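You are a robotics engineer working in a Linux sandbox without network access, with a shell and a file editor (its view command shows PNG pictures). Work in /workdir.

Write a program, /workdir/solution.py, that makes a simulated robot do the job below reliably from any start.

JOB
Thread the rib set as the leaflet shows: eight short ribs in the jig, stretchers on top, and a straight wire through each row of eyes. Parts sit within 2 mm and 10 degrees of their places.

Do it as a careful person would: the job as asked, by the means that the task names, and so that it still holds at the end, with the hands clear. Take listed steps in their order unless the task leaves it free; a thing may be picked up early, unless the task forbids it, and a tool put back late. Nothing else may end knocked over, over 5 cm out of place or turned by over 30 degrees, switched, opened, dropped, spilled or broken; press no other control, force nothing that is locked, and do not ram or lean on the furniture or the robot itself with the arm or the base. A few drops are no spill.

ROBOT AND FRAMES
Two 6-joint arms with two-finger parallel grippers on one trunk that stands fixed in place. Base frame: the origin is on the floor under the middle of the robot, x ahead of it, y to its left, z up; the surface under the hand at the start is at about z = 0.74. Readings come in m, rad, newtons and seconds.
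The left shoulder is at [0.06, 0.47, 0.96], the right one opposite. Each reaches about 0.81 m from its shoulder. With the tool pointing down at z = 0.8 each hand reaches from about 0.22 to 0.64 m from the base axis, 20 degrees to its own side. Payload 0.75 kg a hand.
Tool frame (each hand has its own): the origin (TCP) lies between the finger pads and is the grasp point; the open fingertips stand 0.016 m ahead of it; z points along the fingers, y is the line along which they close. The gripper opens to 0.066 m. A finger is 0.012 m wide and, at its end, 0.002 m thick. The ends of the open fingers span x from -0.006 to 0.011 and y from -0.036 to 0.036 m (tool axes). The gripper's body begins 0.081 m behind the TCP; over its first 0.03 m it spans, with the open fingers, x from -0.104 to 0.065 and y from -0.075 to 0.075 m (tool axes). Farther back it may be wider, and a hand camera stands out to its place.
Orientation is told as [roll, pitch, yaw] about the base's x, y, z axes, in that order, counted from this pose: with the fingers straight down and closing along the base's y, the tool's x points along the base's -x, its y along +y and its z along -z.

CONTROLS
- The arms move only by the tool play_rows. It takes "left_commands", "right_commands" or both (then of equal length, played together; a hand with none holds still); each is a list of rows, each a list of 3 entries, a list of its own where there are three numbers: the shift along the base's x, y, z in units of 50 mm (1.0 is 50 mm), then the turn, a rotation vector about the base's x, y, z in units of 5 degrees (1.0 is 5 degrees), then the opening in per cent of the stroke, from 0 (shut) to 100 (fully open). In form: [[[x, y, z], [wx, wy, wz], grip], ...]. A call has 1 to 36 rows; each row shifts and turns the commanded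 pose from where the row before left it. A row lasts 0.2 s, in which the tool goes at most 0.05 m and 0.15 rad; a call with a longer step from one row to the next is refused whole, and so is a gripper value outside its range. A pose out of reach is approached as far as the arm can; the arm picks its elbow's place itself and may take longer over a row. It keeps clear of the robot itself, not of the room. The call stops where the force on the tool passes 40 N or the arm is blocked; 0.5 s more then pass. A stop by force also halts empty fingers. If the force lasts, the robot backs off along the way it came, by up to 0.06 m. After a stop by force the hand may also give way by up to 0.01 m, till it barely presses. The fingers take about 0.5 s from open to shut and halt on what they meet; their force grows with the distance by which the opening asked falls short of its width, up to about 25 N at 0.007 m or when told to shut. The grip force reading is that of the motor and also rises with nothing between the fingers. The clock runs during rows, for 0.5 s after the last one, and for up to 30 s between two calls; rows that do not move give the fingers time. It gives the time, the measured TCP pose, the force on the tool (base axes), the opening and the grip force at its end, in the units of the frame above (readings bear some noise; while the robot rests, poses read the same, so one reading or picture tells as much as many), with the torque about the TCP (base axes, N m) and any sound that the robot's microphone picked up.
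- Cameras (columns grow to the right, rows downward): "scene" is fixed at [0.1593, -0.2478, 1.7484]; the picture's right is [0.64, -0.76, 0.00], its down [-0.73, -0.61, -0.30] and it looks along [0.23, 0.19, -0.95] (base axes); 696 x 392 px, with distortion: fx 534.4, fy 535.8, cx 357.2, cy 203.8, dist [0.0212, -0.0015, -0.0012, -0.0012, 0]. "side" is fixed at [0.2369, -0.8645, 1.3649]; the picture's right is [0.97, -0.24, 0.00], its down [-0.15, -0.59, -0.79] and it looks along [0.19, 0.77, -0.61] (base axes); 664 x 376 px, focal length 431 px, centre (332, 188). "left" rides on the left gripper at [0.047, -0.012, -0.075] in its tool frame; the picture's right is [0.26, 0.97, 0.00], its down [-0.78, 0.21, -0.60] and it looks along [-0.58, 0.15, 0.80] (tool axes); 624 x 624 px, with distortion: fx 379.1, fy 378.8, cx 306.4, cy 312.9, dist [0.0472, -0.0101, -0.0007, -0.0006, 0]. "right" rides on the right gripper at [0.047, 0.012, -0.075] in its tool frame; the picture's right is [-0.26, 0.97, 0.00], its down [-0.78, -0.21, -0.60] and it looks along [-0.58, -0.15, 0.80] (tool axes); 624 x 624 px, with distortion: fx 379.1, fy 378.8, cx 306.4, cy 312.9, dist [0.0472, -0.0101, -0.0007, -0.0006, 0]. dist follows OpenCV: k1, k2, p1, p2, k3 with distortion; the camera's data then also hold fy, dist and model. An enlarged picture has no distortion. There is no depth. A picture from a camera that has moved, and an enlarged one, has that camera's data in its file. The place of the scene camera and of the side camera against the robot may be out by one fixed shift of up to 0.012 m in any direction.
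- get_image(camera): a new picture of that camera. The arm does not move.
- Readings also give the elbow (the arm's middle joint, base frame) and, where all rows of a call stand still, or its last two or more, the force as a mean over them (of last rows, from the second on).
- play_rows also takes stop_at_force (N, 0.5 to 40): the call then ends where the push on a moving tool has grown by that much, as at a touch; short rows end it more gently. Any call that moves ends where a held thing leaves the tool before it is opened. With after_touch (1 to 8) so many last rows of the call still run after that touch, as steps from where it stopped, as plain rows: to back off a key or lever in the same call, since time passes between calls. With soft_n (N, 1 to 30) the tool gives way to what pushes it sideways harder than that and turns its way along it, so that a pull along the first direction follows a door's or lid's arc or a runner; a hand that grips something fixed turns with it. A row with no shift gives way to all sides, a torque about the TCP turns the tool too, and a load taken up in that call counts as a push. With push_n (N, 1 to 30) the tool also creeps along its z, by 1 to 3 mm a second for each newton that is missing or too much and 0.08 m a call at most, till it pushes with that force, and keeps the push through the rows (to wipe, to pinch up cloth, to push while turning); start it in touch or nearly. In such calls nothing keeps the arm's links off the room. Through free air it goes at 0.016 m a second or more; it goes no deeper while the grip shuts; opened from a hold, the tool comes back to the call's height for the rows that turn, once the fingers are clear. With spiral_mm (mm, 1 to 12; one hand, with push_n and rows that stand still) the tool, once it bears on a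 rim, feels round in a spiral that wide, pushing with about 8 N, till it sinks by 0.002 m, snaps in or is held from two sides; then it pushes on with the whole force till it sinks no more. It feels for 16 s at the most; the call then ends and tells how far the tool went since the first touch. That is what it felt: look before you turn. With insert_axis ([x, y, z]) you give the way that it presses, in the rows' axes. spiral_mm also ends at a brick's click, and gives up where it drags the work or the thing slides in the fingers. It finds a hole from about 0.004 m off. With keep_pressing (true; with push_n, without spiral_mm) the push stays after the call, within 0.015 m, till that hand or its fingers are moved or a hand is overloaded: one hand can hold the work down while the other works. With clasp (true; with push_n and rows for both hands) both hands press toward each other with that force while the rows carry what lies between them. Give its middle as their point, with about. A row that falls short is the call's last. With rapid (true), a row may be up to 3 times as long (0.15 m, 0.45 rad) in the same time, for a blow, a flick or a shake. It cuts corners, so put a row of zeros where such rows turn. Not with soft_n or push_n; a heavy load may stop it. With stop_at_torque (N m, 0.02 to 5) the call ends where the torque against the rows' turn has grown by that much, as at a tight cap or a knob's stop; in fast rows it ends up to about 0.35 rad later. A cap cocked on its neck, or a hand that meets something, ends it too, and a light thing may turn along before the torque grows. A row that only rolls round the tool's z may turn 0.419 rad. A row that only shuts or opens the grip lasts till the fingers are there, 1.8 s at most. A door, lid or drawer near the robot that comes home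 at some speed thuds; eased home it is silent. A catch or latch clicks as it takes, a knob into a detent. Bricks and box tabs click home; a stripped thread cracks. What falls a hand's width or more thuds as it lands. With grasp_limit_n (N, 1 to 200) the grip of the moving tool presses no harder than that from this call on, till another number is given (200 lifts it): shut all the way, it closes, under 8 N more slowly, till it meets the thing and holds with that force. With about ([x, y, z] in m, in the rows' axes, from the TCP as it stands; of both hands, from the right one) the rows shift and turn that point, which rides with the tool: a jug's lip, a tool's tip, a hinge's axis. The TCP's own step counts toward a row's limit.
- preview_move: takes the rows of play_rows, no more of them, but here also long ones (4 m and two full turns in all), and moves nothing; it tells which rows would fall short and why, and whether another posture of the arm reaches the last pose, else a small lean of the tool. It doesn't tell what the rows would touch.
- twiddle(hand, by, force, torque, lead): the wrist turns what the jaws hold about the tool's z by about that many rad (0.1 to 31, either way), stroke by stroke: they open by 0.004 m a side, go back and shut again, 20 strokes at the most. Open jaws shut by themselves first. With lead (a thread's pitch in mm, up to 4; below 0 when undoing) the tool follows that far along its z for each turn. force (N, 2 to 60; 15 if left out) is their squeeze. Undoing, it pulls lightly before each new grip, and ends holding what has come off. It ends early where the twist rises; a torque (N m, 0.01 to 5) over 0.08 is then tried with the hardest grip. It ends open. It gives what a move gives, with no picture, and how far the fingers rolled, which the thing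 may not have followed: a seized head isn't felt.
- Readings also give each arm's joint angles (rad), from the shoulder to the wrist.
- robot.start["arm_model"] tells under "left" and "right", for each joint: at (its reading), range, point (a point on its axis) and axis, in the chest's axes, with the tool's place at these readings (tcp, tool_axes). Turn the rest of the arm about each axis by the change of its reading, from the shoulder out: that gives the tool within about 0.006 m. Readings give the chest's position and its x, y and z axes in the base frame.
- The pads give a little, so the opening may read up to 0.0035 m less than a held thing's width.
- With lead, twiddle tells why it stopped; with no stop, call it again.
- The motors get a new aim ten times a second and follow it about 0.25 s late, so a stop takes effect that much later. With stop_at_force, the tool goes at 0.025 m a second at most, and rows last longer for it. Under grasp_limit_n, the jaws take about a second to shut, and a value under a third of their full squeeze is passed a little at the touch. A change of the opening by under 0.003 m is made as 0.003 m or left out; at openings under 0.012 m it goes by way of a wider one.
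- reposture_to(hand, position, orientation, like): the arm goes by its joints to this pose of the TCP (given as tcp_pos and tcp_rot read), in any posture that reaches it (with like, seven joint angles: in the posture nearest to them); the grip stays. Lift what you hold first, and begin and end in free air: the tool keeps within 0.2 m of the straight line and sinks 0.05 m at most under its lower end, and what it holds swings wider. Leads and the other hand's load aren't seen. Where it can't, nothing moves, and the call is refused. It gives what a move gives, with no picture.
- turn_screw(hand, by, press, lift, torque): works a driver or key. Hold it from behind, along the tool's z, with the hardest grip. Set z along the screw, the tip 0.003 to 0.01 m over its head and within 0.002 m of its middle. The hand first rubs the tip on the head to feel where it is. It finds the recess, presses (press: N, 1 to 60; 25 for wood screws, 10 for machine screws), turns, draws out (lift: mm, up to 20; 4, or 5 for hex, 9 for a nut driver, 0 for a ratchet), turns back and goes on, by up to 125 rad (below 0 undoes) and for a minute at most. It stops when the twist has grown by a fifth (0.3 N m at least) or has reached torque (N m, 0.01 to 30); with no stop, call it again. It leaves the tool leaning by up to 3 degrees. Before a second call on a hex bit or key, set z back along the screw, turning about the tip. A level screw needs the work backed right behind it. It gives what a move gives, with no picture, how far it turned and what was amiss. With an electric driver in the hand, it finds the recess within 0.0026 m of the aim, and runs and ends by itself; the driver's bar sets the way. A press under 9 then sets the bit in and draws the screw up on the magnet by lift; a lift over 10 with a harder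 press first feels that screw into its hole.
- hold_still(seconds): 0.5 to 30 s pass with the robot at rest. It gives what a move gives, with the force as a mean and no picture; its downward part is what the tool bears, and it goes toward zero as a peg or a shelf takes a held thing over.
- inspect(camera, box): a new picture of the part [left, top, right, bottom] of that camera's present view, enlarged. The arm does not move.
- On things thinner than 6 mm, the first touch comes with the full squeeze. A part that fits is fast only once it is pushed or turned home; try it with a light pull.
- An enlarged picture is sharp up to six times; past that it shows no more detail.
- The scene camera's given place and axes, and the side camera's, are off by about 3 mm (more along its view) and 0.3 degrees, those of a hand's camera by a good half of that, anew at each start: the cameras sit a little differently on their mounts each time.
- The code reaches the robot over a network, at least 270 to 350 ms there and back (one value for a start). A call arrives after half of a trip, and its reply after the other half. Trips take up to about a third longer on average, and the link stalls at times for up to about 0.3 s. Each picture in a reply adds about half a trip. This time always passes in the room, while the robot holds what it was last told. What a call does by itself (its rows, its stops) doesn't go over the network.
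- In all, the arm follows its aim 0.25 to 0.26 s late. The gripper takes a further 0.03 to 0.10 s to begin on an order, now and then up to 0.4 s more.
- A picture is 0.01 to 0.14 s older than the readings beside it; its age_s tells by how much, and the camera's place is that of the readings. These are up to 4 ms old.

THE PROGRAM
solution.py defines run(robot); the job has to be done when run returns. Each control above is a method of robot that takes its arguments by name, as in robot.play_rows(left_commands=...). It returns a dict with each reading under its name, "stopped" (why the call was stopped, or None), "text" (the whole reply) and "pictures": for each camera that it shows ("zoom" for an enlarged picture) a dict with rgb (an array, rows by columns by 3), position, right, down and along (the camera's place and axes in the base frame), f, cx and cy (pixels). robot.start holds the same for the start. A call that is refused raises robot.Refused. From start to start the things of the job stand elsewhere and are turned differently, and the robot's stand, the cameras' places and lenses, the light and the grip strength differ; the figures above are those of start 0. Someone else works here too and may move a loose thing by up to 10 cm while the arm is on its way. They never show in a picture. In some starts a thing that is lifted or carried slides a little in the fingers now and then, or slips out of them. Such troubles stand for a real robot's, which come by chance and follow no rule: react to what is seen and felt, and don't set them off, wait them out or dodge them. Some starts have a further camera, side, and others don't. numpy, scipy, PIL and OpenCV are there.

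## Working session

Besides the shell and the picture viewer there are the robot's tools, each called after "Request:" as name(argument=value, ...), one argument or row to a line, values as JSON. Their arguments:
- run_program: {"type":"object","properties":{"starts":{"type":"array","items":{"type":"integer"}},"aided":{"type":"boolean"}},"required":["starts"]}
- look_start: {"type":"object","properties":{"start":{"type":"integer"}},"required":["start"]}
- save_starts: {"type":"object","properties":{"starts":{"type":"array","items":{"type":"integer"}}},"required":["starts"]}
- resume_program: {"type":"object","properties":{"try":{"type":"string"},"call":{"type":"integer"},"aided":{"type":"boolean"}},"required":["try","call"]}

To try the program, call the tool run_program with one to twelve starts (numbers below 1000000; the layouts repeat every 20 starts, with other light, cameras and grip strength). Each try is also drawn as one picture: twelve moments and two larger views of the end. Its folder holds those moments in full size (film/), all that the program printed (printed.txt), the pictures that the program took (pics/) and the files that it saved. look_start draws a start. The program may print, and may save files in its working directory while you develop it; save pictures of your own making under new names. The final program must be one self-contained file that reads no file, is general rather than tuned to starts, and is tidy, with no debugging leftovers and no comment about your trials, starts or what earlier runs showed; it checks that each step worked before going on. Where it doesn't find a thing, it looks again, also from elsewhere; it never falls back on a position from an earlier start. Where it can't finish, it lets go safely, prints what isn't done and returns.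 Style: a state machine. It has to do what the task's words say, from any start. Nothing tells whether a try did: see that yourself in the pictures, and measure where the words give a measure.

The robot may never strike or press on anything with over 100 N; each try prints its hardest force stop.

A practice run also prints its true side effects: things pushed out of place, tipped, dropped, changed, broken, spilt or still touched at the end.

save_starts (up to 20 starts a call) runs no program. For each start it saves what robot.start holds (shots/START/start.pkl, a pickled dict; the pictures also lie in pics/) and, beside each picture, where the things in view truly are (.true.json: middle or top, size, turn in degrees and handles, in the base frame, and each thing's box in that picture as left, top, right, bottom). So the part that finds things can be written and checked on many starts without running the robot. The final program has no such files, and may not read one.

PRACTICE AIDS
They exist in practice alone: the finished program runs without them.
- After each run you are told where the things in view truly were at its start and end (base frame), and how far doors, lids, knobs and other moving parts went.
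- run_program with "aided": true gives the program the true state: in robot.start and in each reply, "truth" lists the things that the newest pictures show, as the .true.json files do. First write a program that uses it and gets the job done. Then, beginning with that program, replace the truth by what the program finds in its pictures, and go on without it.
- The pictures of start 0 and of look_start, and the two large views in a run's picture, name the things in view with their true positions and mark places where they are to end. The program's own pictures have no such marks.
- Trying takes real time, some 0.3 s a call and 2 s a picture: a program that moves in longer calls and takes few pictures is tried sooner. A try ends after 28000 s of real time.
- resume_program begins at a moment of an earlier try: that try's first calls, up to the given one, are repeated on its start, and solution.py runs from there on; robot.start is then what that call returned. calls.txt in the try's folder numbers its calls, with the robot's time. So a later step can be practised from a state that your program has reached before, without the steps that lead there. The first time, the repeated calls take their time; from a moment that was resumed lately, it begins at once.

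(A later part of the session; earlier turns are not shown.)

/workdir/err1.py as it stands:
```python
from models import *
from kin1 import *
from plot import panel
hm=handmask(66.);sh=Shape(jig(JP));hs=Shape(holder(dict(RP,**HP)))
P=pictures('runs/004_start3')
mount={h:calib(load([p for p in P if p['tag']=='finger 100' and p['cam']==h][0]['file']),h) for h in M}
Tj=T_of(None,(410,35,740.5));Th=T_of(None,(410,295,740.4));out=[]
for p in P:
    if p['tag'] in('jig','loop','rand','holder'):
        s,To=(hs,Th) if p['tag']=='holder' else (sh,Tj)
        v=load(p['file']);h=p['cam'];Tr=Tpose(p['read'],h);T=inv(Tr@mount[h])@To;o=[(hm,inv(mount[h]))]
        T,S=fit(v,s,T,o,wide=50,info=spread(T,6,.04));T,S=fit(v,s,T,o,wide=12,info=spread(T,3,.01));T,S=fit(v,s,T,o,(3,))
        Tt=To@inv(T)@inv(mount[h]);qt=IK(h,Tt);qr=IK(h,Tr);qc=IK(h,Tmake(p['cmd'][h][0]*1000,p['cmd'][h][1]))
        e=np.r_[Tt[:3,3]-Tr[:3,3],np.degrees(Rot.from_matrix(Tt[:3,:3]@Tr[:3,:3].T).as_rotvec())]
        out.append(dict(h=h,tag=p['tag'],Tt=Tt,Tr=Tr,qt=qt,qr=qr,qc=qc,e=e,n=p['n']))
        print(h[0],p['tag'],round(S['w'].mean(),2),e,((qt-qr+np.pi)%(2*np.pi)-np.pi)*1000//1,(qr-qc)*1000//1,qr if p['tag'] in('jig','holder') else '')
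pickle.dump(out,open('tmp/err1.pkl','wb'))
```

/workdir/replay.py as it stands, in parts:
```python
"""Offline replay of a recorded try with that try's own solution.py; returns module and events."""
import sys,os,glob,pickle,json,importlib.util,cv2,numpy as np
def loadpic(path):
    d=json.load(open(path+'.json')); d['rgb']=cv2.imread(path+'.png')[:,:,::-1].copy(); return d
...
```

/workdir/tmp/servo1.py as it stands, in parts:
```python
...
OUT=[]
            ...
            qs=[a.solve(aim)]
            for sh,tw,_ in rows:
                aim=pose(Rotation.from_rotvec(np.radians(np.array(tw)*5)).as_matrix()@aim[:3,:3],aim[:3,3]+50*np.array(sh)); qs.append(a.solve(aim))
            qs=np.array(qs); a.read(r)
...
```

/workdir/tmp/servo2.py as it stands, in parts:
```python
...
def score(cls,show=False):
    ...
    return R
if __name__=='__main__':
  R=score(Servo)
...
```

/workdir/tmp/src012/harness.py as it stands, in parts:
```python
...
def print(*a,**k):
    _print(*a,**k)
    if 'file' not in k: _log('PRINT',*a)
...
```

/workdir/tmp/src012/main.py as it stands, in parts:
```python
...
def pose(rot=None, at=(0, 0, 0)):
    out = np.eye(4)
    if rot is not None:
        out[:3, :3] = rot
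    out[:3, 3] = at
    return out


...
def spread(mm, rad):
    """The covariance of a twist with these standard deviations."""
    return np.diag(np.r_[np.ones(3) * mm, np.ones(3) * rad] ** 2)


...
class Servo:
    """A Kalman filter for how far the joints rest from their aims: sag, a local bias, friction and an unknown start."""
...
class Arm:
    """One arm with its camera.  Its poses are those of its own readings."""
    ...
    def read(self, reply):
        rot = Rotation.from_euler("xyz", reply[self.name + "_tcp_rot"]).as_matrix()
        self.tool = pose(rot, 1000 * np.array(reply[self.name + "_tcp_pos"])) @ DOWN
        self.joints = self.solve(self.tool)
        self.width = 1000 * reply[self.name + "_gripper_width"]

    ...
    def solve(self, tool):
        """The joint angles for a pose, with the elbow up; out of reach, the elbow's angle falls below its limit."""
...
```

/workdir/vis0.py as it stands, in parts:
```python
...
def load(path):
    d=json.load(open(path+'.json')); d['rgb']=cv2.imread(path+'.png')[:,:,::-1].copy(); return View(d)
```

```bash
cd /workdir; cat > tmp/a.py <<'EOF'
from dv import *
E=pickle.load(open('tmp/sv_012_start28.pkl','rb'))
for e in [e for e in E if e['h']=='left'][8:50]:
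    print(e['n'],e['rows'],int(e['free']),'ways',e['ways'].astype(int),'dq',np.round(e['dq']*1e3).astype(int),'lag',np.round((e['q']-e['qa'])*1e3,1),'miss',np.round(e['miss']*1e3,1))
EOF
python3 - < tmp/a.py 2>/dev/null
```

```text
19 5 1 ways [ 0 -1 -1 -1  1  1] dq [  1 -34  -7  -5  40   6] lag [ 1.5 28.5 12.6 -0.9  0.9 -2. ] miss [ 0.9  1.6 -4.3  0.6  1.8 -1.4]
20 14 1 ways [ 0  1  1  1 -1 -1] dq [-221  258 -564  -62  289   33] lag [ 1.6  8.4  0.6 -4.3  3.2  9. ] miss [ 1.1 -1.7  0.4 -0.6 -1.2  2.6]
22 5 1 ways [ 1  1  1 -1 -1  1] dq [  3  28  13   0 -45   0] lag [-6.4  6.2  9.5  3.7 -3.7 -8.6] miss [-1.1 -2.9  9.4  4.7 -7.7 -7.1]
23 2 1 ways [ 1  1 -1 -1  1  1] dq [ 1  4 -9 -3 11  5] lag [-6.6  9.  20.   2.4  1.4 -5.9] miss [-0.4  1.3  0.9  1.4  3.3 -2.2]
24 2 1 ways [ 0 -1  0 -1 -1  1] dq [ 0 -2  0 -3 -8  2] lag [-0.6 33.  11.6 -0.2 -2.8 -4.6] miss [-0.2 -0.5  0.6 -1.6 -5.  -0.3]
25 8 0 ways [ 0  1  0  1 -1 -1] dq [  0  25   3   4 -22   1] lag [-0.3  7.3 11.6 -2.3  1.5  9.1] miss [ 0.1 -1.1  0.8  0.8  0.5  2.7]
28 4 1 ways [ 0 -1 -1 -1  1  1] dq [  1 -26  -5  -5  32   2] lag [ 0.3 35.7 17.8 -2.3 -1.6 -4.9] miss [ 0.6  2.3 -1.7 -3.2 -0.2 -0.6]
29 31 1 ways [ 1 -1  1 -1  1  1] dq [ 234 -218   16 -339   50 3017] lag [-6.  30.4  9.5  7.6  0.2 -9.7] miss [ 1.3  0.9  0.9  3.5  6.  -3.4]
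31 29 1 ways [ 1 -1  1  1  1 -1] dq [  525  -863   849   278   200 -2386] lag [-1.9 17.2  2.8 -3.8 -3.3 14.3] miss [ 3.6  6.9 -1.9 -1.3 -3.1  8.2]
35 32 1 ways [-1  1 -1  1 -1  1] dq [-288  805 -441   10 -683 2790] lag [  4.9   7.2  22.4   5.9  -4.4 -10.9] miss [-0.4  1.4 -0.7  4.9 -1.5 -2.1]
38 10 1 ways [ 1  1 -1  1 -1 -1] dq [-12 164 -82  93 -64 -90] lag [-5.2  4.3 20.3  2.5 -0.3  5.6] miss [ 1.5 -3.1 -1.7 -2.1  3.3  6.2]
39 2 1 ways [-1  1  0  1 -1 -1] dq [ 0  3  1 -2 -2 -7] lag [ 7.1  4.6 12.7 -1.6 -0.2  1.6] miss [ 1.5 -0.9 -0.5 -4.8  1.8 -0.6]
41 2 1 ways [-1  1 -1  1  1 -1] dq [ -6   1  -2  27   2 -20] lag [ 7.6  4.1 22.6 -7.1 -6.  10.3] miss [ 1.4 -1.2  1.4 -9.1 -2.6  8.2]
43 5 1 ways [ 0 -1  0 -1  1  1] dq [  0 -31  -1  -5  30  10] lag [ 0.7 29.3 13.6  8.6 -6.7 -8.5] miss [-0.   1.4 -0.3  3.5 -2.5  0.7]
45 38 1 ways [ 0  1  1  0 -1  1] dq [ -403   452  -961  -307  1164 -3195] lag [ 2.2  2.5 20.6 -2.3 -9.4  2.7] miss [ 1.8 -7.7 17.1 -1.3 -9.4  8.1]
47 5 1 ways [ 1  1 -1 -1 -1 -1] dq [  1  39 -25  -2  -7  -4] lag [-5.7  6.7 23.6  3.6 -4.   9.6] miss [ 0.4  1.4 -0.1  2.   2.   1.2]
48 8 0 ways [ 0  1  0 -1 -1  1] dq [  0  21   0  -5 -23   5] lag [ 0.9  7.  14.4 -0.6 -2.8 -2. ] miss [ 0.8  0.6 -1.3 -3.   2.3  1.8]
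51 4 1 ways [ 0 -1 -1  0  1 -1] dq [  1 -28   6  -1  27  -7] lag [ 0.7 33.8 30.3 -0.9 -6.   6.3] miss [ 0.6 -2.9  7.1 -1.   1.  -2.2]
52 32 1 ways [ 1 -1  1 -1 -1  1] dq [ 183 -559  647 -104 -644 2922] lag [-7.2 29.4 10.9  6.1 -4.3  0. ] miss [-0.2 -0.6  2.2  1.  -2.4  6.6]
54 29 1 ways [ 1 -1  1  1  1 -1] dq [  534  -870   847   282   215 -2391] lag [ 4.2 14.1  1.1 -2.6  0.  20.5] miss [ 8.1  1.  -2.9  0.2 -0.4 11.1]
58 9 1 ways [-1  1 -1 -1 -1 -1] dq [-215  641 -199 -243 -414  -71] lag [10.1  9.7 13.6 -0.6  4.3 14.7] miss [ 2.8  4.5 -3.4 -2.2  3.3  4.8]
61 10 1 ways [-1  1  0 -1 -1  1] dq [ -30  140   21  -45 -158   29] lag [10.7  6.  13.1 -8.   2.6  6.5] miss [ 2.2 -1.3  5.6 -8.3  1.   7.4]
62 2 1 ways [-1  1 -1  1  0 -1] dq [ 0  1 -1  0 -3  1] lag [ 11.2   4.9  19.9 -13.   -1.2  20.7] miss [ 1.5 -1.6  5.  -7.7 -1.9  8. ]
64 3 1 ways [-1  1 -1  1  1 -1] dq [ -45    8  -24  153   16 -173] lag [12.1  6.9 16.4 -9.8 -2.5 15.3] miss [ 2.9  1.1 -0.1 -3.7 -1.1  2.5]
66 5 1 ways [ 0 -1 -1  1  1 -1] dq [ -1 -33  -8   9  41  -8] lag [ 3.3 30.7 11.6 -4.1 -0.9 12.8] miss [-0.7  4.9 -5.1  2.9  0.9 -0.3]
67 18 1 ways [ 0  1  1  0 -1  0] dq [-523  429 -913  112  515 -418] lag [-0.   8.7  6.8 -4.5  6.7  2.6] miss [-0.3  0.1 -0.3 -2.3  9.   0.1]
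69 5 1 ways [ 1  1  1  1 -1  0] dq [  2  26   9   2 -42   0] lag [-6.2  6.7  4.5 -4.8  6.5  2.6] miss [-0.2 -2.  -2.2 -0.1  6.7 -0.1]
70 2 1 ways [ 0  1  1  0 -1  0] dq [  1   1   8  -1 -10   2] lag [ 0.7  6.3 11.3 -3.4 -1.6  4.6] miss [ 0.4 -1.4  5.5 -1.1 -3.6  1.9]
71 8 0 ways [ 0  1 -1  0 -1 -1] dq [  0  17   0   2 -27  -5] lag [ 0.9 -0.6 24.6 -1.2 -3.2  6.2] miss [ 0.6 -7.9  2.7  1.2 -4.  -2.9]
74 4 1 ways [ 0 -1 -1  0  1  0] dq [  0 -31   1   1  25  -1] lag [ 0.2 30.3 26.8 -1.5 -6.4  2.3] miss [-0.  -4.6  4.8  0.9 -4.4 -0.4]
75 31 1 ways [ 1 -1  1 -1 -1  1] dq [ 281 -330  255 -277 -148 3039] lag [-8.1 29.5  9.9  8.  -2.4 -4.5] miss [-1.  -0.5  1.1  3.  -0.5  1.6]
77 29 1 ways [ 1 -1  1  1  1 -1] dq [  524  -875   855   278   213 -2396] lag [-5.5  9.8  7.2 -2.9 -2.2 13. ] miss [-2.7 -3.8  4.   0.9 -2.2  1.1]
81 9 1 ways [-1  1 -1 -1 -1  1] dq [-100  635 -183 -313 -403   94] lag [ 5.1  3.3 13.6  7.9  8.1 -8.2] miss [-3.2 -1.7 -3.3  6.7  6.7 -7.3]
84 10 1 ways [-1  1  0 -1 -1  1] dq [ -28  149   17  -95 -162   79] lag [7.3 3.9 4.6 0.1 4.5 3.5] miss [ 0.2 -0.9 -2.8 -1.8  1.5  5. ]
86 3 1 ways [-1  0 -1  1 -1 -1] dq [-26   1  -5  74  -9 -87] lag [ 7.6 16.7 13.9 -8.9  0.7 19.6] miss [ 0.2  2.1 -1.2 -4.5 -2.2  7.1]
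88 5 1 ways [ 0 -1 -1  1  1 -1] dq [  0 -38  -1  10  39 -18] lag [  1.4  25.3  16.1 -12.8  -0.9  17.2] miss [ 0.1  0.7  0.9 -7.   0.2  3.7]
89 20 1 ways [ 0  1  1  0 -1  0] dq [ -685   500 -1056   324   568  -746] lag [-1.  10.8  3.8 -2.1  4.5  2.3] miss [-1.   2.4 -4.2  0.2  6.3 -0.6]
91 5 1 ways [ 0  1  1 -1 -1  1] dq [  0  23   7  -1 -36   1] lag [ 0.1 10.3  1.1  1.2  3.9 -3.6] miss [ 0.   0.3 -5.   0.7  3.4 -0.1]
92 2 1 ways [ 0  0  1  0 -1  0] dq [ 0  0  4 -2 -4  0] lag [ 0.  23.8  3.2 -3.8  0.6  2.7] miss [-0.1  0.2 -1.2 -1.7 -0.8 -0.4]
93 8 0 ways [ 0  1  1  1 -1  0] dq [  0  19  12   3 -32  -1] lag [-0.4  6.5 12.3 -3.6 -5.5  1.4] miss [-0.5 -3.6  8.2  1.4 -6.6 -1.8]
96 4 1 ways [ 0 -1 -1  0  1  0] dq [  0 -29  -2  -2  22   2] lag [ 0.5 33.2 21.5 -3.9 -9.4  5. ] miss [ 0.4 -3.7  1.6 -1.8 -6.9  1.8]
97 31 1 ways [ 1 -1  1 -1 -1  1] dq [ 315 -388  356 -277 -199 3066] lag [-6.5 27.5 10.7  6.6 -1.1 -5.4] miss [ 0.9 -1.8  2.3  1.2  0.6  0.6]
```

```bash
cd /workdir; cat > tmp/a.py <<'EOF'
from dv import *
D=pickle.load(open('tmp/servo.pkl','rb'))
# raw lag of joint 0 and 5 against time, to see whether the aim drifts
for d,h,q0,ev in D[:8]:
    L=np.array([e['q']-e['qa'] for e in ev])*1e3; W=np.array([e['ways'] for e in ev])
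    x=L[:,0]+5*W[:,0]
    print(d[-8:],h,len(ev),np.array([x[k:k+25].mean() for k in range(0,len(x)-10,25)]).round(0)[:14])
# the same move repeated: parks
for d,h,q0,ev in D[:4]:
    print(d,h)
    for e in [e for e in ev if abs(e['q'][1]+.36)<.02 and abs(e['q'][0])<.02][:9]: print('  ',e['n'],e['ways'].astype(int),np.round((e['q']-e['qa'])*1e3,1))
EOF
python3 - < tmp/a.py 2>/dev/null; grep -n "NOISE\|BIAS" an*.py err1.py t1*.py 2>/dev/null | head
```

```text
_start12 left 23 [1.]
_start12 right 1 []
_start13 left 101 [-0.  0. -2. -2.]
_start13 right 68 [-1. -1. -1.]
_start14 left 172 [ 0.  1.  2.  3.  2.  0. -1.]
_start14 right 155 [ 0.  1. -1.  0.  1. -0.]
_start15 left 148 [ 1. -1. -1. -2. -3. -2.]
_start15 right 117 [2. 4. 1. 4. 5.]
runs/011_start12 left
   46 [ 1 -1  1  1  1 -1] [-0.7 11.5  4.  -0.4  1.2  6.6]
runs/011_start12 right
   1 [-1 -1  1 -1 -1 -1] [0.6 8.5 6.  0.1 0.2 3.5]
runs/011_start13 left
   173 [ 1 -1  1  1  1 -1] [-4.9  4.9 15.2  2.3 -9.5 -2.9]
runs/011_start13 right
   1 [-1 -1  1  0 -1 -1] [ 4.9 14.   4.   0.   2.8  5.1]
   304 [-1 -1  1 -1  1 -1] [ 5.2 29.1 -1.9 -3.3 -6.6  8.8]
t11.py:40:ev(Servo.NOISE,Servo.BIAS_SPREAD,np.zeros(6)+1e-5,(0,0,1e-4),.8,True)
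t11.py:42:p0=np.log(np.r_[Servo.NOISE*1e3,Servo.BIAS_SPREAD*1e3,.7,1.5,1.5,.7,.7,1,.4,.4,.2,.8,.3,2])
```

```bash
cd /workdir; python3 - <<'EOF'
import re
s=open('tmp/servo1.py').read()
s=s.replace("OUT=[]","import sys,os\nND=int(os.environ.get('ND',12));OUT=[]").replace("for sh,tw,_ in rows:","for sh,tw,_ in rows:\n                sh=np.round(sh,ND);tw=np.round(tw,ND)")
open('tmp/servo1.py','w').write(s)
s=open('tmp/servo2.py').read()
open('tmp/servolib.py','w').write(s[:s.index("if __name__")])
EOF
for nd in 2 3 12; do ND=$nd python3 - < tmp/servo1.py; (cat tmp/servolib.py; echo "score(Servo)") | python3 -; done
(cat tmp/servolib.py; cat <<'EOF'
for mm,rad in ((.2,.0005),(.5,.001),(1,.002),(1,.004),(2,.004),(.5,.004)):
    class W(Servo):
        def travel(s,d):
            Servo.travel(s,d); s.cov[s.START,s.START]+=spread(mm,rad)*min(d,3)
    print(mm,rad,end=' ');score(W)
for mm,rad in ((.2,.0005),(.5,.001),(.5,.002),(1,.004),(.1,.002)):
    class W(Servo):
        def travel(s,d):
            Servo.travel(s,d); s.cov[s.START,s.START]+=spread(mm,rad)
    print('per call',mm,rad,end=' ');score(W)
EOF
) | python3 -
```

```text
6453
Servo all [nan nan nan] rms nan | short [nan nan nan] rms nan
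6453
Servo all [1.79 3.89 6.83] rms 2.441 | short [1.59 3.77 7.69] rms 2.318
6453
Servo all [1.53 3.21 5.92] rms 2.084 | short [1.4  3.47 6.91] rms 2.145
0.2 0.0005 W all [1.19 2.4  5.47] rms 1.656 | short [1.17 2.72 6.46] rms 1.841
0.5 0.001 W all [1.25 2.49 5.43] rms 1.708 | short [1.2  2.77 6.47] rms 1.850
1 0.002 W all [1.31 2.58 5.38] rms 1.753 | short [1.24 2.75 6.43] rms 1.861
1 0.004 W all [1.29 2.54 5.34] rms 1.735 | short [1.23 2.71 6.38] rms 1.847
2 0.004 W all [1.37 2.66 5.31] rms 1.828 | short [1.28 2.82 6.38] rms 1.903
0.5 0.004 W all [1.21 2.41 5.33] rms 1.659 | short [1.18 2.69 6.42] rms 1.813
per call 0.2 0.0005 W all [1.18 2.34 5.29] rms 1.630 | short [1.16 2.62 6.59] rms 1.787
per call 0.5 0.001 W all [1.24 2.44 5.28] rms 1.685 | short [1.19 2.66 6.53] rms 1.809
per call 0.5 0.002 W all [1.22 2.42 5.29] rms 1.658 | short [1.17 2.61 6.44] rms 1.802
per call 1 0.004 W all [1.27 2.53 5.46] rms 1.747 | short [1.24 2.81 6.55] rms 1.902
per call 0.1 0.002 W all [1.12 2.22 5.15] rms 1.571 | short [1.11 2.54 6.51] rms 1.738<stdin>:27: RuntimeWarning: invalid value encountered in divide
```

```bash
cd /workdir; python3 - <<'EOF'
s=open('tmp/servo1.py').read()
s=s.replace("sh=np.round(sh,ND);tw=np.round(tw,ND)","sh=np.round(np.array(sh)*.05,ND)/.05;tw=np.degrees(np.round(np.radians(np.array(tw)*5),NR))/5").replace("ND=int(","NR=int(os.environ.get('NR',12));ND=int(")
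open('tmp/servo1.py','w').write(s)
EOF
for p in "4 3" "12 3" "4 12" "12 4" "5 4"; do set -- $p; echo $p; ND=$1 NR=$2 python3 - < tmp/servo1.py >/dev/null 2>&1; (cat tmp/servolib.py; echo "score(Servo)") | python3 - 2>/dev/null; done
```

```text
4 3
Servo all [1.54 4.06 9.81] rms 2.416 | short [ 1.87  5.07 12.8 ] rms 2.835
12 3
Servo all [2.04 4.48 9.58] rms 2.758 | short [ 2.06  5.11 16.07] rms 2.930
4 12
Servo all [1.19 2.86 6.12] rms 1.857 | short [1.25 3.22 6.68] rms 2.010
12 4
Servo all [1.61 3.45 6.18] rms 2.187 | short [1.43 3.51 6.87] rms 2.156
5 4
Servo all [1.62 3.46 6.1 ] rms 2.195 | short [1.44 3.44 6.85] rms 2.143
```

```bash
cd /workdir; python3 - <<'EOF'
s=open('tmp/servo1.py').read()
s=s.replace("tw=np.degrees(np.round(np.radians(np.array(tw)*5),NR))/5","tw=np.degrees(F(np.radians(np.array(tw)*5)))/5").replace("NR=int(os.environ.get('NR',12));","F=eval('lambda w:'+os.environ.get('F','w'));")
open('tmp/servo1.py','w').write(s)
EOF
for f in "np.round(w,4)" "np.round(w,3)" "np.radians(np.round(np.degrees(w),1))" "np.radians(np.round(np.degrees(w),2))" "Rotation.from_euler('xyz',np.round(Rotation.from_rotvec(w).as_euler('xyz'),3)).as_rotvec()" "Rotation.from_euler('xyz',w).as_rotvec()"; do echo "$f"; ND=4 F="$f" python3 - < tmp/servo1.py >/dev/null 2>&1; (cat tmp/servolib.py; echo "score(Servo)") | python3 - 2>/dev/null; done
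```

```text
np.round(w,4)
Servo all [1.16 2.75 6.14] rms 1.803 | short [1.24 3.22 6.92] rms 2.013
np.round(w,3)
Servo all [1.54 4.06 9.81] rms 2.416 | short [ 1.87  5.07 12.8 ] rms 2.835
np.radians(np.round(np.degrees(w),1))
Servo all [ 1.75  4.96 14.4 ] rms 2.724 | short [ 2.27  6.63 16.72] rms 3.281
np.radians(np.round(np.degrees(w),2))
Servo all [1.12 2.64 5.98] rms 1.755 | short [1.19 3.24 6.68] rms 1.995
Rotation.from_euler('xyz',np.round(Rotation.from_rotvec(w).as_euler('xyz'),3)).as_rotvec()
Servo all [1.49 3.59 7.68] rms 2.230 | short [1.78 4.43 9.26] rms 2.623
Rotation.from_euler('xyz',w).as_rotvec()
Servo all [ 19.78 152.94 561.22] rms 5.514 | short [ 24.74 187.33 534.52] rms 5.588
```

```bash
cd /workdir; cat > tmp/b.py <<'EOF'
for mm,rad in ((0,0),(0,.0003),(0,.0007),(0,.0015),(.05,.0007),(.1,.0007),(.1,.0015)):
    class W(Servo):
        def travel(s,d):
            Servo.travel(s,d); s.cov[s.START,s.START]+=spread(mm,rad)
    print('per call',mm,rad,end=' ');R=score(W)
    M=np.array([np.where(r[4],r[3],np.nan) for r in R])*1e3; print('     mad',1.48*np.nanmedian(np.abs(M),0))
EOF
for f in "np.radians(np.round(np.degrees(w),2))" "np.radians(np.round(np.degrees(w)/5,3)*5)" ; do echo "$f"; ND=4 F="$f" python3 - < tmp/servo1.py >/dev/null 2>&1; (cat tmp/servolib.py tmp/b.py) | python3 - 2>/dev/null; done
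```

```text
np.radians(np.round(np.degrees(w),2))
per call 0 0 W all [1.12 2.64 5.98] rms 1.755 | short [1.19 3.24 6.68] rms 1.995
     mad [2.   2.57 3.91 3.12 3.62 4.29]
per call 0 0.0003 W all [1.11 2.6  6.11] rms 1.737 | short [1.18 3.19 6.65] rms 1.969
     mad [2.06 2.64 4.02 3.34 3.84 4.67]
per call 0 0.0007 W all [1.1  2.55 6.1 ] rms 1.717 | short [1.17 3.1  6.49] rms 1.940
     mad [2.14 2.73 4.18 3.59 4.11 4.97]
per call 0 0.0015 W all [1.08 2.5  6.07] rms 1.690 | short [1.15 2.99 6.48] rms 1.904
     mad [2.2  2.88 4.32 3.94 4.55 5.32]
per call 0.05 0.0007 W all [1.12 2.55 6.15] rms 1.727 | short [1.17 3.12 6.49] rms 1.946
     mad [2.17 2.76 4.2  3.59 4.21 4.96]
per call 0.1 0.0007 W all [1.15 2.56 6.13] rms 1.745 | short [1.19 3.1  6.54] rms 1.949
     mad [2.23 2.81 4.29 3.58 4.23 5.01]
per call 0.1 0.0015 W all [1.13 2.52 6.14] rms 1.721 | short [1.18 3.01 6.53] rms 1.926
     mad [2.32 2.9  4.35 3.86 4.58 5.34]
np.radians(np.round(np.degrees(w)/5,3)*5)
per call 0 0 W all [1.17 2.77 6.15] rms 1.816 | short [1.24 3.22 6.69] rms 2.022
     mad [2.24 2.73 4.14 3.59 4.24 4.83]
per call 0 0.0003 W all [1.14 2.73 5.98] rms 1.784 | short [1.21 3.2  6.73] rms 1.984
     mad [2.22 2.65 4.02 3.39 3.87 4.71]
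per call 0 0.0007 W all [1.13 2.65 5.95] rms 1.762 | short [1.19 3.09 6.54] rms 1.952
     mad [2.27 2.74 4.12 3.68 4.13 5.01]
per call 0 0.0015 W all [1.11 2.6  6.07] rms 1.734 | short [1.19 3.   6.58] rms 1.918
     mad [2.39 2.86 4.25 3.92 4.55 5.37]
per call 0.05 0.0007 W all [1.14 2.7  5.97] rms 1.773 | short [1.21 3.13 6.49] rms 1.961
     mad [2.34 2.8  4.2  3.63 4.24 5.  ]
per call 0.1 0.0007 W all [1.17 2.7  5.97] rms 1.792 | short [1.23 3.15 6.47] rms 1.969
     mad [2.39 2.82 4.27 3.6  4.24 4.99]
per call 0.1 0.0015 W all [1.16 2.65 6.05] rms 1.768 | short [1.22 3.06 6.62] rms 1.946
     mad [2.48 2.9  4.39 3.88 4.55 5.42]
```

```bash
cd /workdir; cat > tmp/servo1.py <<'EOF'
from dv import *
import re,sys,os
F=eval('lambda w:'+os.environ.get('F','w'));ND=int(os.environ.get('ND',12));OUT=[]
for d in sorted(sum([glob.glob('runs/%s_start*'%b) for b in os.environ.get('B','011 012').split()],[])):
    start,calls=pickle.load(open(d+'/calls.pkl','rb'))
    st='';S={};kind={}
    for l in open(d+'/log.txt'):
        w=l.split()
        if ' STATE ' in l: st=w[3]
        if len(w)>2 and w[2] in('move','travel'): S[int(w[0])]=st
    rob=type('R',(),dict(start=start))()
    for h in('left','right'):
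        a=Arm(rob,h); aim=a.aim.copy(); real=aim.copy(); ev=[]; q0=a.joints.copy(); before=q0
        for n,(fn,k,r) in enumerate(calls,1):
            rows=k.get(h+'_commands')
            if fn!='play_rows': continue
            if r['stopped'] or 'out of reach' in r['text']: break
            if rows is None: continue
            last=aim
            for sh,tw,_ in rows:
                last=aim; sh=np.array(sh)*.05; tw=np.radians(np.array(tw)*5)
                aim=pose(Rotation.from_rotvec(tw).as_matrix()@aim[:3,:3],aim[:3,3]+1000*sh)
                real=pose(Rotation.from_rotvec(F(tw)).as_matrix()@real[:3,:3],real[:3,3]+1000*np.round(sh,ND))
            a.read(r); last=a.solve(aim)-a.solve(last)
            if np.abs(last).max()==0 or n not in S: continue
            tot=np.abs(a.joints-before).sum()
            trend=last*tot/np.abs(last).sum(); ways=np.sign(trend)*(np.abs(trend)>np.array([0.7, 1.2, 1.6, 1.3, 1.8, 1.6]) / 1000)
            slow=np.linalg.norm(np.array([x[0] for x in rows]),axis=1)[1:].max()*50 if len(rows)>1 else 0
            free=not(S[n]=='feed_wire' and len(rows)<12 and slow<4.5) and not(S[n] in('lay_rib','withdraw_wire','recover') and slow<3.3) and len(rows)>2
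            ev.append(dict(n=n,st=S[n],q=a.joints.copy(),qa=a.solve(real),ways=ways,dq=a.joints-before,free=free,t=r['time'],rows=len(rows))); before=a.joints.copy()
        OUT.append((d,h,q0,ev))
pickle.dump(OUT,open('tmp/servo.pkl','wb'))
EOF
cat > tmp/b.py <<'EOF'
for mm,rad in ((0,0),(0,.0007),(.1,.0015)):
    class W(Servo):
        def travel(s,d):
            Servo.travel(s,d); s.cov[s.START,s.START]+=spread(mm,rad)
    print('per call',mm,rad,end=' ');R=score(W)
    M=np.array([np.where(r[4],r[3],np.nan) for r in R])*1e3; print('     mad',1.48*np.nanmedian(np.abs(M),0))
EOF
ND=12 python3 - < tmp/servo1.py >/dev/null 2>&1; (cat tmp/servolib.py tmp/b.py) | python3 - 2>/dev/null
for f in "np.radians(np.round(np.degrees(w),2))" "np.round(w,3)" "np.round(w,4)" w ; do echo "$f"; ND=4 F="$f" python3 - < tmp/servo1.py >/dev/null 2>&1; (cat tmp/servolib.py tmp/b.py) | python3 - 2>/dev/null; done
```

```text
per call 0 0 W all [1.56 3.23 6.13] rms 2.100 | short [1.4  3.48 7.08] rms 2.187
     mad [2.58 3.4  5.43 3.62 4.76 5.45]
per call 0 0.0007 W all [1.46 2.98 5.3 ] rms 1.961 | short [1.26 2.91 6.36] rms 1.906
     mad [2.6  3.46 5.22 3.81 4.95 5.38]
per call 0.1 0.0015 W all [1.13 2.22 5.01] rms 1.569 | short [1.14 2.58 6.34] rms 1.752
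     mad [2.15 2.97 4.55 3.94 4.74 5.45]
np.radians(np.round(np.degrees(w),2))
per call 0 0 W all [1.07 2.25 5.11] rms 1.555 | short [1.14 2.78 6.42] rms 1.831
     mad [1.81 2.56 3.83 3.04 3.64 4.29]
per call 0 0.0007 W all [1.05 2.13 5.05] rms 1.511 | short [1.1  2.61 6.44] rms 1.755
     mad [1.96 2.73 4.13 3.55 4.16 4.98]
per call 0.1 0.0015 W all [1.07 2.18 4.91] rms 1.517 | short [1.11 2.6  6.47] rms 1.735
     mad [2.09 2.86 4.36 3.86 4.55 5.37]
np.round(w,3)
per call 0 0 W all [1.46 3.66 8.22] rms 2.228 | short [ 1.77  4.72 13.56] rms 2.706
     mad [ 4.96  5.6  10.01 12.1  12.92 14.06]
per call 0 0.0007 W all [1.09 2.2  5.1 ] rms 1.540 | short [1.13 2.63 6.3 ] rms 1.776
     mad [2.1  2.88 4.39 4.21 4.82 5.73]
per call 0.1 0.0015 W all [1.09 2.24 5.  ] rms 1.546 | short [1.13 2.64 6.38] rms 1.756
     mad [2.2  3.02 4.65 4.44 5.02 5.93]
np.round(w,4)
per call 0 0 W all [1.09 2.27 5.08] rms 1.567 | short [1.15 2.85 6.51] rms 1.840
     mad [1.98 2.69 4.03 3.49 4.1  5.  ]
per call 0 0.0007 W all [1.05 2.13 5.03] rms 1.511 | short [1.1  2.6  6.38] rms 1.755
     mad [1.96 2.75 4.12 3.62 4.15 5.04]
per call 0.1 0.0015 W all [1.07 2.18 4.93] rms 1.518 | short [1.11 2.6  6.39] rms 1.735
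     mad [2.08 2.86 4.37 3.93 4.54 5.4 ]
w
per call 0 0 W all [1.09 2.25 5.11] rms 1.563 | short [1.16 2.84 6.49] rms 1.839
     mad [1.96 2.66 3.98 3.47 4.05 4.84]
per call 0 0.0007 W all [1.05 2.13 5.02] rms 1.511 | short [1.1  2.6  6.37] rms 1.755
     mad [1.96 2.73 4.14 3.63 4.14 5.03]
per call 0.1 0.0015 W all [1.07 2.19 4.93] rms 1.518 | short [1.1  2.59 6.39] rms 1.736
     mad [2.08 2.85 4.38 3.92 4.53 5.39]
```

```bash
cd /workdir; ND=4 F="np.radians(np.round(np.degrees(w),2))" python3 - < tmp/servo1.py >/dev/null 2>&1; (cat tmp/servolib.py; cat <<'EOF'
R=score(Servo); pickle.dump(R,open('tmp/servores.pkl','wb'))
M=np.array([r[3] for r in R])*1e3;MV=np.array([r[4] for r in R]);W=np.array([r[2]['ways'] for r in R]);DQ=np.array([r[2]['dq'] for r in R]);Q=np.array([r[2]['q'] for r in R])
for j in range(6):
    x=DQ[:,j]*W[:,j]; o=''
    for a,b in zip((-9,-.02,-.002,.002,.005,.01,.02,.05,.15),(-.02,-.002,.002,.005,.01,.02,.05,.15,9)):
        s=MV[:,j]&(x>=a)&(x<b); y=(M[:,j]*W[:,j])[s]
        o+=' %5.3f:%4d %5.2f/%4.2f'%(a,s.sum(),np.median(y),1.48*np.median(np.abs(y-np.median(y))))
    print(j,o)
# autocorrelation of raw residuals against the joint's own angle (ripple)
import collections
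G=collections.defaultdict(list)
for r in R: G[r[0],r[1]].append(r)
for j in range(6):
    X=[];Y=[];S=[]
    for g in G.values():
        g=[r for r in g if r[4][j] and abs(r[2]['dq'][j])>.03]
        if len(g)<10: continue
        q=np.array([r[2]['q'][j] for r in g]);m=np.clip(np.array([r[3][j] for r in g])*1e3,-10,10);w=np.array([r[2]['ways'][j] for r in g])
        a,b=np.triu_indices(len(g),4); X+=list(np.abs(q[a]-q[b]));Y+=list(m[a]*m[b]);S+=list(w[a]==w[b])
    X,Y,S=map(np.array,(X,Y,S)); e=[0,.005,.01,.02,.03,.045,.06,.08,.1,.13,.16,.2,.3]
    print(j,'same',np.array([Y[S&(X>=a)&(X<b)].mean() for a,b in zip(e,e[1:])]).round(1),'\n  opp ',np.array([Y[~S&(X>=a)&(X<b)].mean() for a,b in zip(e,e[1:])]).round(1))
EOF
) | python3 - 2>/dev/null
```

```text
Servo all [1.07 2.25 5.11] rms 1.555 | short [1.14 2.78 6.42] rms 1.831
0  -9.000:  99 -0.19/1.54 -0.020:  16  1.99/1.75 -0.002: 126 -0.56/1.44 0.002: 132  0.02/1.44 0.005: 136 -0.17/2.00 0.010: 186 -0.30/1.39 0.020: 310 -0.06/1.56 0.050: 285 -0.17/1.56 0.150:2236 -0.11/1.93
1  -9.000: 230  0.64/2.51 -0.020:  16  1.20/4.05 -0.002:  42 -0.32/3.68 0.002:  44  0.10/1.89 0.005:  93  1.19/2.23 0.010: 162 -0.26/3.15 0.020: 842  0.14/2.47 0.050: 571  0.50/2.60 0.150:2498 -0.07/2.56
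2  -9.000: 309  1.89/5.44 -0.020:  88  0.52/3.53 -0.002: 146  0.05/3.62 0.002: 164  0.50/2.81 0.005: 259  2.29/3.61 0.010: 282  2.44/4.73 0.020: 404  0.27/4.16 0.050: 443  0.21/3.86 0.150:2348 -0.55/3.46
3  -9.000: 228 -0.17/3.66 -0.020: 121 -0.84/3.23 -0.002: 160 -1.40/2.39 0.002: 193  0.10/2.52 0.005: 268  0.83/2.89 0.010: 325  0.86/3.22 0.020: 509  0.62/2.78 0.050: 594  0.57/2.79 0.150:1892 -0.64/2.96
4  -9.000: 253  0.92/4.72 -0.020:  32 -2.45/3.26 -0.002:  41 -2.38/3.49 0.002:  55 -1.21/2.96 0.005: 107  0.98/3.51 0.010: 185  0.65/4.41 0.020: 812  0.65/4.20 0.050: 700  0.14/3.68 0.150:2290  0.03/3.26
5  -9.000: 313  0.10/4.98 -0.020:  86 -1.11/3.98 -0.002: 119 -1.23/3.68 0.002: 126 -0.42/2.61 0.005: 209  1.21/2.76 0.010: 306  1.86/3.98 0.020: 344  1.60/4.35 0.050: 316  1.13/5.10 0.150:2593 -0.48/4.15
0 same [ 1.3 -1.5 -5.1 -0.5  0.3 -0.2  0.1 -0.  -0.1 -0.  -0.2  0.1] 
  opp  [ 0.  -0.9  0.1  1.  -0.3 -0.3  0.4 -0.  -0.2  0.1 -0.1  0.1]
1 same [ 1.2 -1.4 -2.8 -0.1 -0.1  0.   0.   0.   0.   0.2  0.   0. ] 
  opp  [ 0.6 -0.5 -0.4 -0.3 -0.  -0.2 -0.4  0.  -0.  -0.2  0.1  0. ]
2 same [ 2.9 -0.3 -5.1 -4.  -0.2 -1.8 -0.4 -0.   0.8 -0.6  0.3 -0.4] 
  opp  [ 1.9 -0.8 -4.1 -0.   0.2 -0.7  0.6  0.9  0.9  0.5  0.6 -0.2]
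3 same [ 2.2 -1.6 -2.1 -0.3 -0.2  0.4 -0.7  0.6  0.7  0.4 -0.1 -0.4] 
  opp  [ 2.1  0.6 -1.2  0.5  0.3 -0.4 -0.2  0.5 -0.3 -0.3 -0.5  0.3]
4 same [ 2.3 -1.4 -3.7 -0.8  0.5  0.8  0.3 -0.6  0.1  0.5 -0.2  0.1] 
  opp  [ 1.8  0.4 -0.2 -0.3  0.2 -0.6 -0.1  0.3  0.1  0.5 -0.   0.1]
5 same [ 5.5  0.9 -7.9 -8.4 -0.1 -1.   0.5 -0.4  1.4  0.7  0.3 -0.4] 
  opp  [  5.2  -0.1 -11.2  -5.4  -0.6  -2.    2.9   0.5   1.9   0.3  -1.2  -0.8]
```

```bash
cd /workdir; (cat tmp/servolib.py; cat <<'EOF'
for nk,bk,L in ((1,1,.4),(1,2,.4),(1.5,2,.4),(2,2,.4),(2,1,.4),(1.5,2,.15),(1.5,2,1.5),(1.5,3,.4),(1.5,1.5,.7),(1.2,2,.05)):
    class W(Servo):
        NOISE=Servo.NOISE*nk; BIAS_SPREAD=Servo.BIAS_SPREAD*bk
        def travel(s,d): Servo.travel(s,d*.4/L)
    print(nk,bk,L,end=' ');score(W)
for nk,bk,L in ((1,2,.4),(1.5,2,.4),(1.5,1.5,.7)):
  for rad in (.0003,.001):
    class W(Servo):
        NOISE=Servo.NOISE*nk; BIAS_SPREAD=Servo.BIAS_SPREAD*bk
        def travel(s,d): Servo.travel(s,d*.4/L); s.cov[s.START,s.START]+=spread(0,rad)
    print(nk,bk,L,rad,end=' ');score(W)
EOF
) | python3 - 2>/dev/null
```

```text
1 1 0.4 W all [1.07 2.25 5.11] rms 1.555 | short [1.14 2.78 6.42] rms 1.831
1 2 0.4 W all [1.11 2.25 5.07] rms 1.570 | short [1.19 2.83 6.19] rms 1.861
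1.5 2 0.4 W all [1.09 2.2  4.93] rms 1.537 | short [1.15 2.66 6.24] rms 1.796
2 2 0.4 W all [1.07 2.15 4.95] rms 1.515 | short [1.13 2.63 6.15] rms 1.753
2 1 0.4 W all [1.05 2.14 5.12] rms 1.502 | short [1.06 2.55 6.21] rms 1.723
1.5 2 0.15 W all [1.07 2.15 4.98] rms 1.515 | short [1.09 2.61 6.1 ] rms 1.752
1.5 2 1.5 W all [1.11 2.28 4.96] rms 1.575 | short [1.19 2.72 6.37] rms 1.835
1.5 3 0.4 W all [1.12 2.26 4.91] rms 1.558 | short [1.19 2.76 6.28] rms 1.830
1.5 1.5 0.7 W all [1.09 2.18 5.01] rms 1.537 | short [1.16 2.64 6.3 ] rms 1.791
1.2 2 0.05 W all [1.04 2.16 4.98] rms 1.507 | short [1.05 2.56 6.01] rms 1.733
1 2 0.4 0.0003 W all [1.1  2.25 5.05] rms 1.558 | short [1.19 2.77 6.31] rms 1.844
1 2 0.4 0.001 W all [1.08 2.19 4.88] rms 1.528 | short [1.16 2.64 6.19] rms 1.794
1.5 2 0.4 0.0003 W all [1.08 2.18 4.89] rms 1.528 | short [1.14 2.64 6.29] rms 1.783
1.5 2 0.4 0.001 W all [1.06 2.14 4.88] rms 1.507 | short [1.13 2.6  6.29] rms 1.752
1.5 1.5 0.7 0.0003 W all [1.07 2.16 5.09] rms 1.525 | short [1.14 2.63 6.28] rms 1.774
1.5 1.5 0.7 0.001 W all [1.05 2.13 4.97] rms 1.501 | short [1.11 2.56 6.26] rms 1.735
```

```bash
cd /workdir; (cat tmp/servolib.py; cat <<'EOF'
for nk,bk,rad in ((2.2,0.01,0),(2.2,.01,.0003),(2.2,.01,.001),(3,.01,.001),(2.2,1,0),(2.2,1,.001),(3,1,.001)):
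    class W(Servo):
        NOISE=Servo.NOISE*nk; BIAS_SPREAD=Servo.BIAS_SPREAD*bk
        def travel(s,d): Servo.travel(s,d); s.cov[s.START,s.START]+=spread(0,rad)
    print(nk,bk,rad,end=' ');R=score(W)
    M=np.array([np.where(r[4],r[3],np.nan) for r in R])*1e3; print('     mad',1.48*np.nanmedian(np.abs(M),0))
E=[(np.linalg.norm((r[2]['J']@r[3])[:3]),r) for r in R]
import collections
print(collections.Counter(r[2]['st'] for e,r in E if e>4))
for e,r in E:
    if e>4 and r[2]['st'] not in('feed_wire','lay_rib'): print(r[0][-11:],r[1],r[2]['n'],r[2]['st'],r[2]['rows'],'%.1f'%e,r[2]['q'],np.round(r[3]*1e3))
EOF
) | python3 - 2>/dev/null | cut -c1-170 | head -60
```

```text
2.2 0.01 0 W all [1.05 2.15 5.05] rms 1.500 | short [1.06 2.57 6.38] rms 1.720
     mad [1.8  2.49 3.77 3.08 3.58 4.27]
2.2 0.01 0.0003 W all [1.03 2.12 5.1 ] rms 1.491 | short [1.05 2.49 6.3 ] rms 1.709
     mad [1.83 2.55 3.84 3.23 3.7  4.49]
2.2 0.01 0.001 W all [1.03 2.09 4.94] rms 1.474 | short [1.05 2.42 6.27] rms 1.686
     mad [1.93 2.64 4.05 3.58 4.08 4.85]
3 0.01 0.001 W all [1.04 2.07 4.98] rms 1.470 | short [1.05 2.4  6.15] rms 1.673
     mad [1.9  2.62 4.   3.47 4.02 4.73]
2.2 1 0 W all [1.05 2.13 5.08] rms 1.498 | short [1.05 2.54 6.23] rms 1.714
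     mad [1.8  2.51 3.76 3.07 3.56 4.27]
2.2 1 0.001 W all [1.03 2.08 5.01] rms 1.473 | short [1.04 2.45 6.31] rms 1.682
     mad [1.93 2.65 4.07 3.54 4.06 4.84]
3 1 0.001 W all [1.04 2.06 5.  ] rms 1.468 | short [1.04 2.43 6.23] rms 1.669
     mad [1.9  2.62 4.   3.45 3.99 4.73]
Counter({'lay_rib': 24, 'take_rib': 20, 'push_wire': 14, 'check_wire': 5, 'take_wire': 3, 'withdraw_wire': 3, 'feed_wire': 2, 'survey': 1, 'release_wire': 1})
011_start13 left 85 take_rib 10 6.9 [-0.67  0.43  2.06  0.01  0.64 -0.71] [ 3.  1. 12.  5.  4. -3.]
011_start14 left 500 push_wire 3 5.7 [-0.96  0.71  1.55 -0.6   0.74  2.56] [ 1. 12. -3. -4.  4.  3.]
011_start15 left 207 take_rib 3 4.3 [-0.99  0.91  1.11  0.1   1.1  -1.11] [-1. -4. 16. -0. -6. -1.]
011_start15 left 378 push_wire 4 10.2 [-0.52  1.11  0.76 -0.33  0.94 -0.4 ] [  2. -16.   1.  -0.   0.   1.]
011_start15 left 380 push_wire 4 12.0 [-0.52  1.11  0.76 -0.32  0.94 -0.4 ] [-1. 15.  4.  6. -0. -1.]
011_start15 right 276 take_rib 11 4.3 [ 0.85  0.8   1.31 -0.04  1.01  0.8 ] [-0. -5. 17. -4. -6.  8.]
011_start16 right 288 push_wire 3 6.6 [0.74 0.49 2.02 0.82 0.63 0.09] [  0. -12.  -6. -10.   4.   0.]
011_start18 left 139 take_rib 10 4.6 [-0.7   0.42  2.06  0.07  0.59 -0.85] [ -1.  -2.  -7.   5.  -4. -12.]
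011_start19 left 14 take_rib 5 5.1 [-0.33  0.56  1.8   0.2   0.43  2.65] [ 0.  3. -9. -8. -9.  8.]
011_start21 right 257 push_wire 3 5.3 [0.71 0.49 2.01 0.87 0.65 0.07] [  5.  11.  -2. -10.   0.  11.]
011_start22 left 37 take_rib 5 5.4 [-0.28  0.68  1.56  0.12  0.56  2.78] [  0.  -0. -12.  -5.   3.   4.]
011_start23 left 142 take_rib 10 4.0 [-0.78  0.45  1.99  0.13  0.65 -0.88] [-0. -3. -6.  7.  2. -5.]
012_start24 left 15 take_rib 10 5.0 [-0.8   0.52  1.89  0.01  0.73 -0.73] [ 4.  1. 10. -7.  0.  5.]
012_start25 right 212 take_rib 10 6.0 [ 0.98  0.95  1.01 -0.15  1.16  1.  ] [-2.  8. -0.  1. 11.  4.]
012_start26 left 422 push_wire 27 5.5 [-0.66  1.03  0.86 -0.56  0.53 -2.41] [  0.  -2.  -9.   9.  -2. -10.]
012_start26 left 434 check_wire 27 4.9 [-0.66  1.04  0.85 -0.56  0.54 -2.41] [ -0.  -1. -11.  13.   1. -11.]
012_start26 right 254 take_rib 5 4.1 [ 1.18  1.13  0.72 -0.61  1.15  1.41] [0. 2. 6. 2. 1. 1.]
012_start26 right 424 push_wire 4 12.0 [0.27 0.99 0.99 0.49 1.07 0.08] [ -1. -15.  -9.  -0.   8.   0.]
012_start26 right 608 push_wire 9 4.2 [ 0.28  0.43  2.16  0.75  0.71 -0.25] [-9.  2. -0.  0. -6. -7.]
012_start27 left 40 take_rib 5 4.5 [-0.29  0.55  1.81  0.08  0.42  2.69] [  0.   1. -11. -12.   2.  15.]
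012_start27 right 638 push_wire 4 6.3 [0.76 0.64 1.71 0.67 0.7  0.28] [ 1. 14. -5. -6.  6.  3.]
012_start28 left 14 take_rib 10 6.5 [-0.53  0.47  1.99  0.12  0.67 -0.66] [ 1.  3. 12. -1. -1.  4.]
012_start28 left 84 take_rib 10 5.0 [-0.13  0.41  2.12 -0.42  0.66  0.18] [ 0. -2. -9. -5. -0.  7.]
012_start28 left 86 take_rib 3 4.3 [-0.15  0.41  2.12 -0.34  0.65  0.1 ] [ 0. 11.  1. -7. -4.  9.]
012_start28 right 203 take_wire 5 4.1 [0.23 0.8  1.36 0.49 1.11 1.14] [ 0.  6. -0. -4.  8.  2.]
012_start28 right 434 check_wire 15 5.3 [0.42 1.02 0.88 0.81 0.89 1.75] [-3. 10. -4. -0.  1.  1.]
012_start28 right 468 take_wire 5 4.1 [0.24 0.65 1.61 0.41 0.97 1.12] [ -0.   1. -11.  -6.  -0.   6.]
012_start28 right 559 take_wire 5 6.0 [0.21 0.66 1.6  0.41 0.97 1.11] [ -0.  -0. -15.  -5.   2.   7.]
012_start28 right 586 survey 5 5.1 [ 0.81  0.47  1.47  0.    0.81 -1.66] [-1. -4. -4. -1. -6.  0.]
012_start28 right 643 push_wire 3 5.5 [0.83 0.66 1.68 0.62 0.6  0.54] [ -0. -12.  -0. -10.   2.   0.]
012_start29 left 80 take_rib 10 5.5 [-0.61  0.42  2.09 -0.13  0.63 -0.46] [ 0.  0. 11.  1. -0.  3.]
012_start29 left 596 push_wire 14 6.7 [-1.1   0.91  1.01  0.02  1.71 -0.03] [ 3. 15. -6. -1. -6.  2.]
012_start29 left 629 check_wire 14 4.6 [-0.74  0.89  1.07 -0.55  1.39 -0.47] [ 0. -1. 16. -6. -5.  9.]
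012_start31 left 558 check_wire 18 10.4 [-0.59  1.02  0.87 -0.57  0.61 -2.23] [ 1. 18. -8.  2.  6.  1.]
012_start31 left 571 push_wire 17 4.3 [-0.6   1.03  0.88 -0.57  0.6  -2.23] [-0. -3. -3.  8. -8. -3.]
012_start31 left 583 check_wire 18 15.7 [-0.6   1.02  0.88 -0.57  0.6  -2.23] [ 1. 26. -7.  2.  2.  1.]
012_start31 right 726 withdraw_wire 4 4.7 [ 0.29  0.64  1.58 -0.01  0.95 -0.84] [ -0.   2. -14.   0.   4.  -0.]
012_start32 left 184 take_rib 3 5.9 [-0.43  0.86  1.23 -0.31  1.21 -0.19] [  0.  -1. -13.  -2.  -0.   2.]
012_start32 right 248 take_rib 3 6.3 [ 1.28  1.21  0.62 -0.72  1.19  1.43] [  0.   0. -18.  -1.   9.  -7.]
012_start32 right 462 push_wire 4 9.6 [0.34 0.83 1.33 0.42 0.9  0.04] [  3. -13.  -6.  -3.  -4.   4.]
012_start33 left 15 take_rib 10 7.6 [-0.47  0.37  2.19 -0.26  0.59 -0.3 ] [-5. -3. 17.  8. -1. -8.]
012_start33 left 90 take_rib 5 4.2 [-0.36  0.49  1.94 -0.35  0.36  2.99] [-0.  7.  1. -6.  1.  2.]
012_start33 right 362 release_wire 4 5.0 [0.61 0.97 0.91 0.03 1.11 2.13] [-0. -8.  2. -0. -8. -0.]
012_start34 left 67 take_rib 5 4.2 [-1.07  0.54  1.92  0.89  0.67 -1.8 ] [-0.  6. -0. -8. 11.  3.]
012_start34 right 476 push_wire 4 5.8 [ 0.27  0.85  1.28  0.57  0.99 -0.05] [ 1. 15. -9. -2.  5.  6.]
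```

```bash
cd /workdir; grep -n "PRINT Setback" runs/012_start{25,26,27,29,31,33,34,35}/log.txt | grep -v "wire" | cut -c6-120; awk '$1>=60 && $1<=135' runs/012_start34/log.txt | grep -v "doubt\|bands\|gap\|rows\|sight\|fit 98\|fit 1[0-9] \|fit 5[0-9] " | cut -c1-175 | grep -B22 -A3 "not seated" | head -80
```

```text
012_start25/log.txt:573: 141  395.0 PRINT Setback: the rib is not seated.
012_start25/log.txt:847: 198  550.9 PRINT Setback: the rib is not seated.
012_start25/log.txt:1060: 236  656.3 PRINT Setback: no arm can bring a rib to the next slot.
012_start25/log.txt:1191: 246  693.4 PRINT Setback: no arm can bring a rib to the next slot.
012_start25/log.txt:1322: 256  733.6 PRINT Setback: no arm can bring a rib to the next slot.
012_start25/log.txt:1453: 266  774.7 PRINT Setback: no arm can bring a rib to the next slot.
012_start25/log.txt:1584: 276  815.6 PRINT Setback: no arm can bring a rib to the next slot.
012_start25/log.txt:1715: 286  856.5 PRINT Setback: no arm can bring a rib to the next slot.
012_start25/log.txt:1846: 296  896.5 PRINT Setback: no arm can bring a rib to the next slot.
012_start25/log.txt:1977: 306  937.0 PRINT Setback: no arm can bring a rib to the next slot.
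012_start25/log.txt:2108: 316  977.6 PRINT Setback: no arm can bring a rib to the next slot.
012_start25/log.txt:2239: 326 1018.4 PRINT Setback: no arm can bring a rib to the next slot.
012_start25/log.txt:2370: 336 1059.2 PRINT Setback: no arm can bring a rib to the next slot.
012_start25/log.txt:2501: 346 1099.7 PRINT Setback: no arm can bring a rib to the next slot.
012_start25/log.txt:2632: 356 1140.2 PRINT Setback: no arm can bring a rib to the next slot.
012_start25/log.txt:2763: 366 1180.7 PRINT Setback: no arm can bring a rib to the next slot.
012_start25/log.txt:2894: 376 1221.3 PRINT Setback: no arm can bring a rib to the next slot.
012_start25/log.txt:3025: 386 1261.5 PRINT Setback: no arm can bring a rib to the next slot.
012_start25/log.txt:3156: 396 1301.9 PRINT Setback: no arm can bring a rib to the next slot.
012_start25/log.txt:3287: 406 1341.7 PRINT Setback: no arm can bring a rib to the next slot.
012_start25/log.txt:3418: 416 1381.5 PRINT Setback: no arm can bring a rib to the next slot.
012_start27/log.txt:633: 167  432.9 PRINT Setback: the jig is not where it was.
012_start29/log.txt:596: 157  402.4 PRINT Setback: the rib does not show between the fingers.
012_start29/log.txt:657: 177  462.0 PRINT Setback: no arm can bring a rib to the next slot.
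012_start31/log.txt:401:  94  244.8 PRINT Setback: the rib does not show between the fingers.
012_start34/log.txt:565: 145  406.6 PRINT Setback: the rib is not seated.
012_start34/log.txt:874: 216  595.1 PRINT Setback: the rib is not seated.
012_start34/log.txt:1085: 252  704.3 PRINT Setback: the rib is not where it was.
012_start35/log.txt:632: 167  440.0 PRINT Setback: no arm can bring a rib to the next slot.
```

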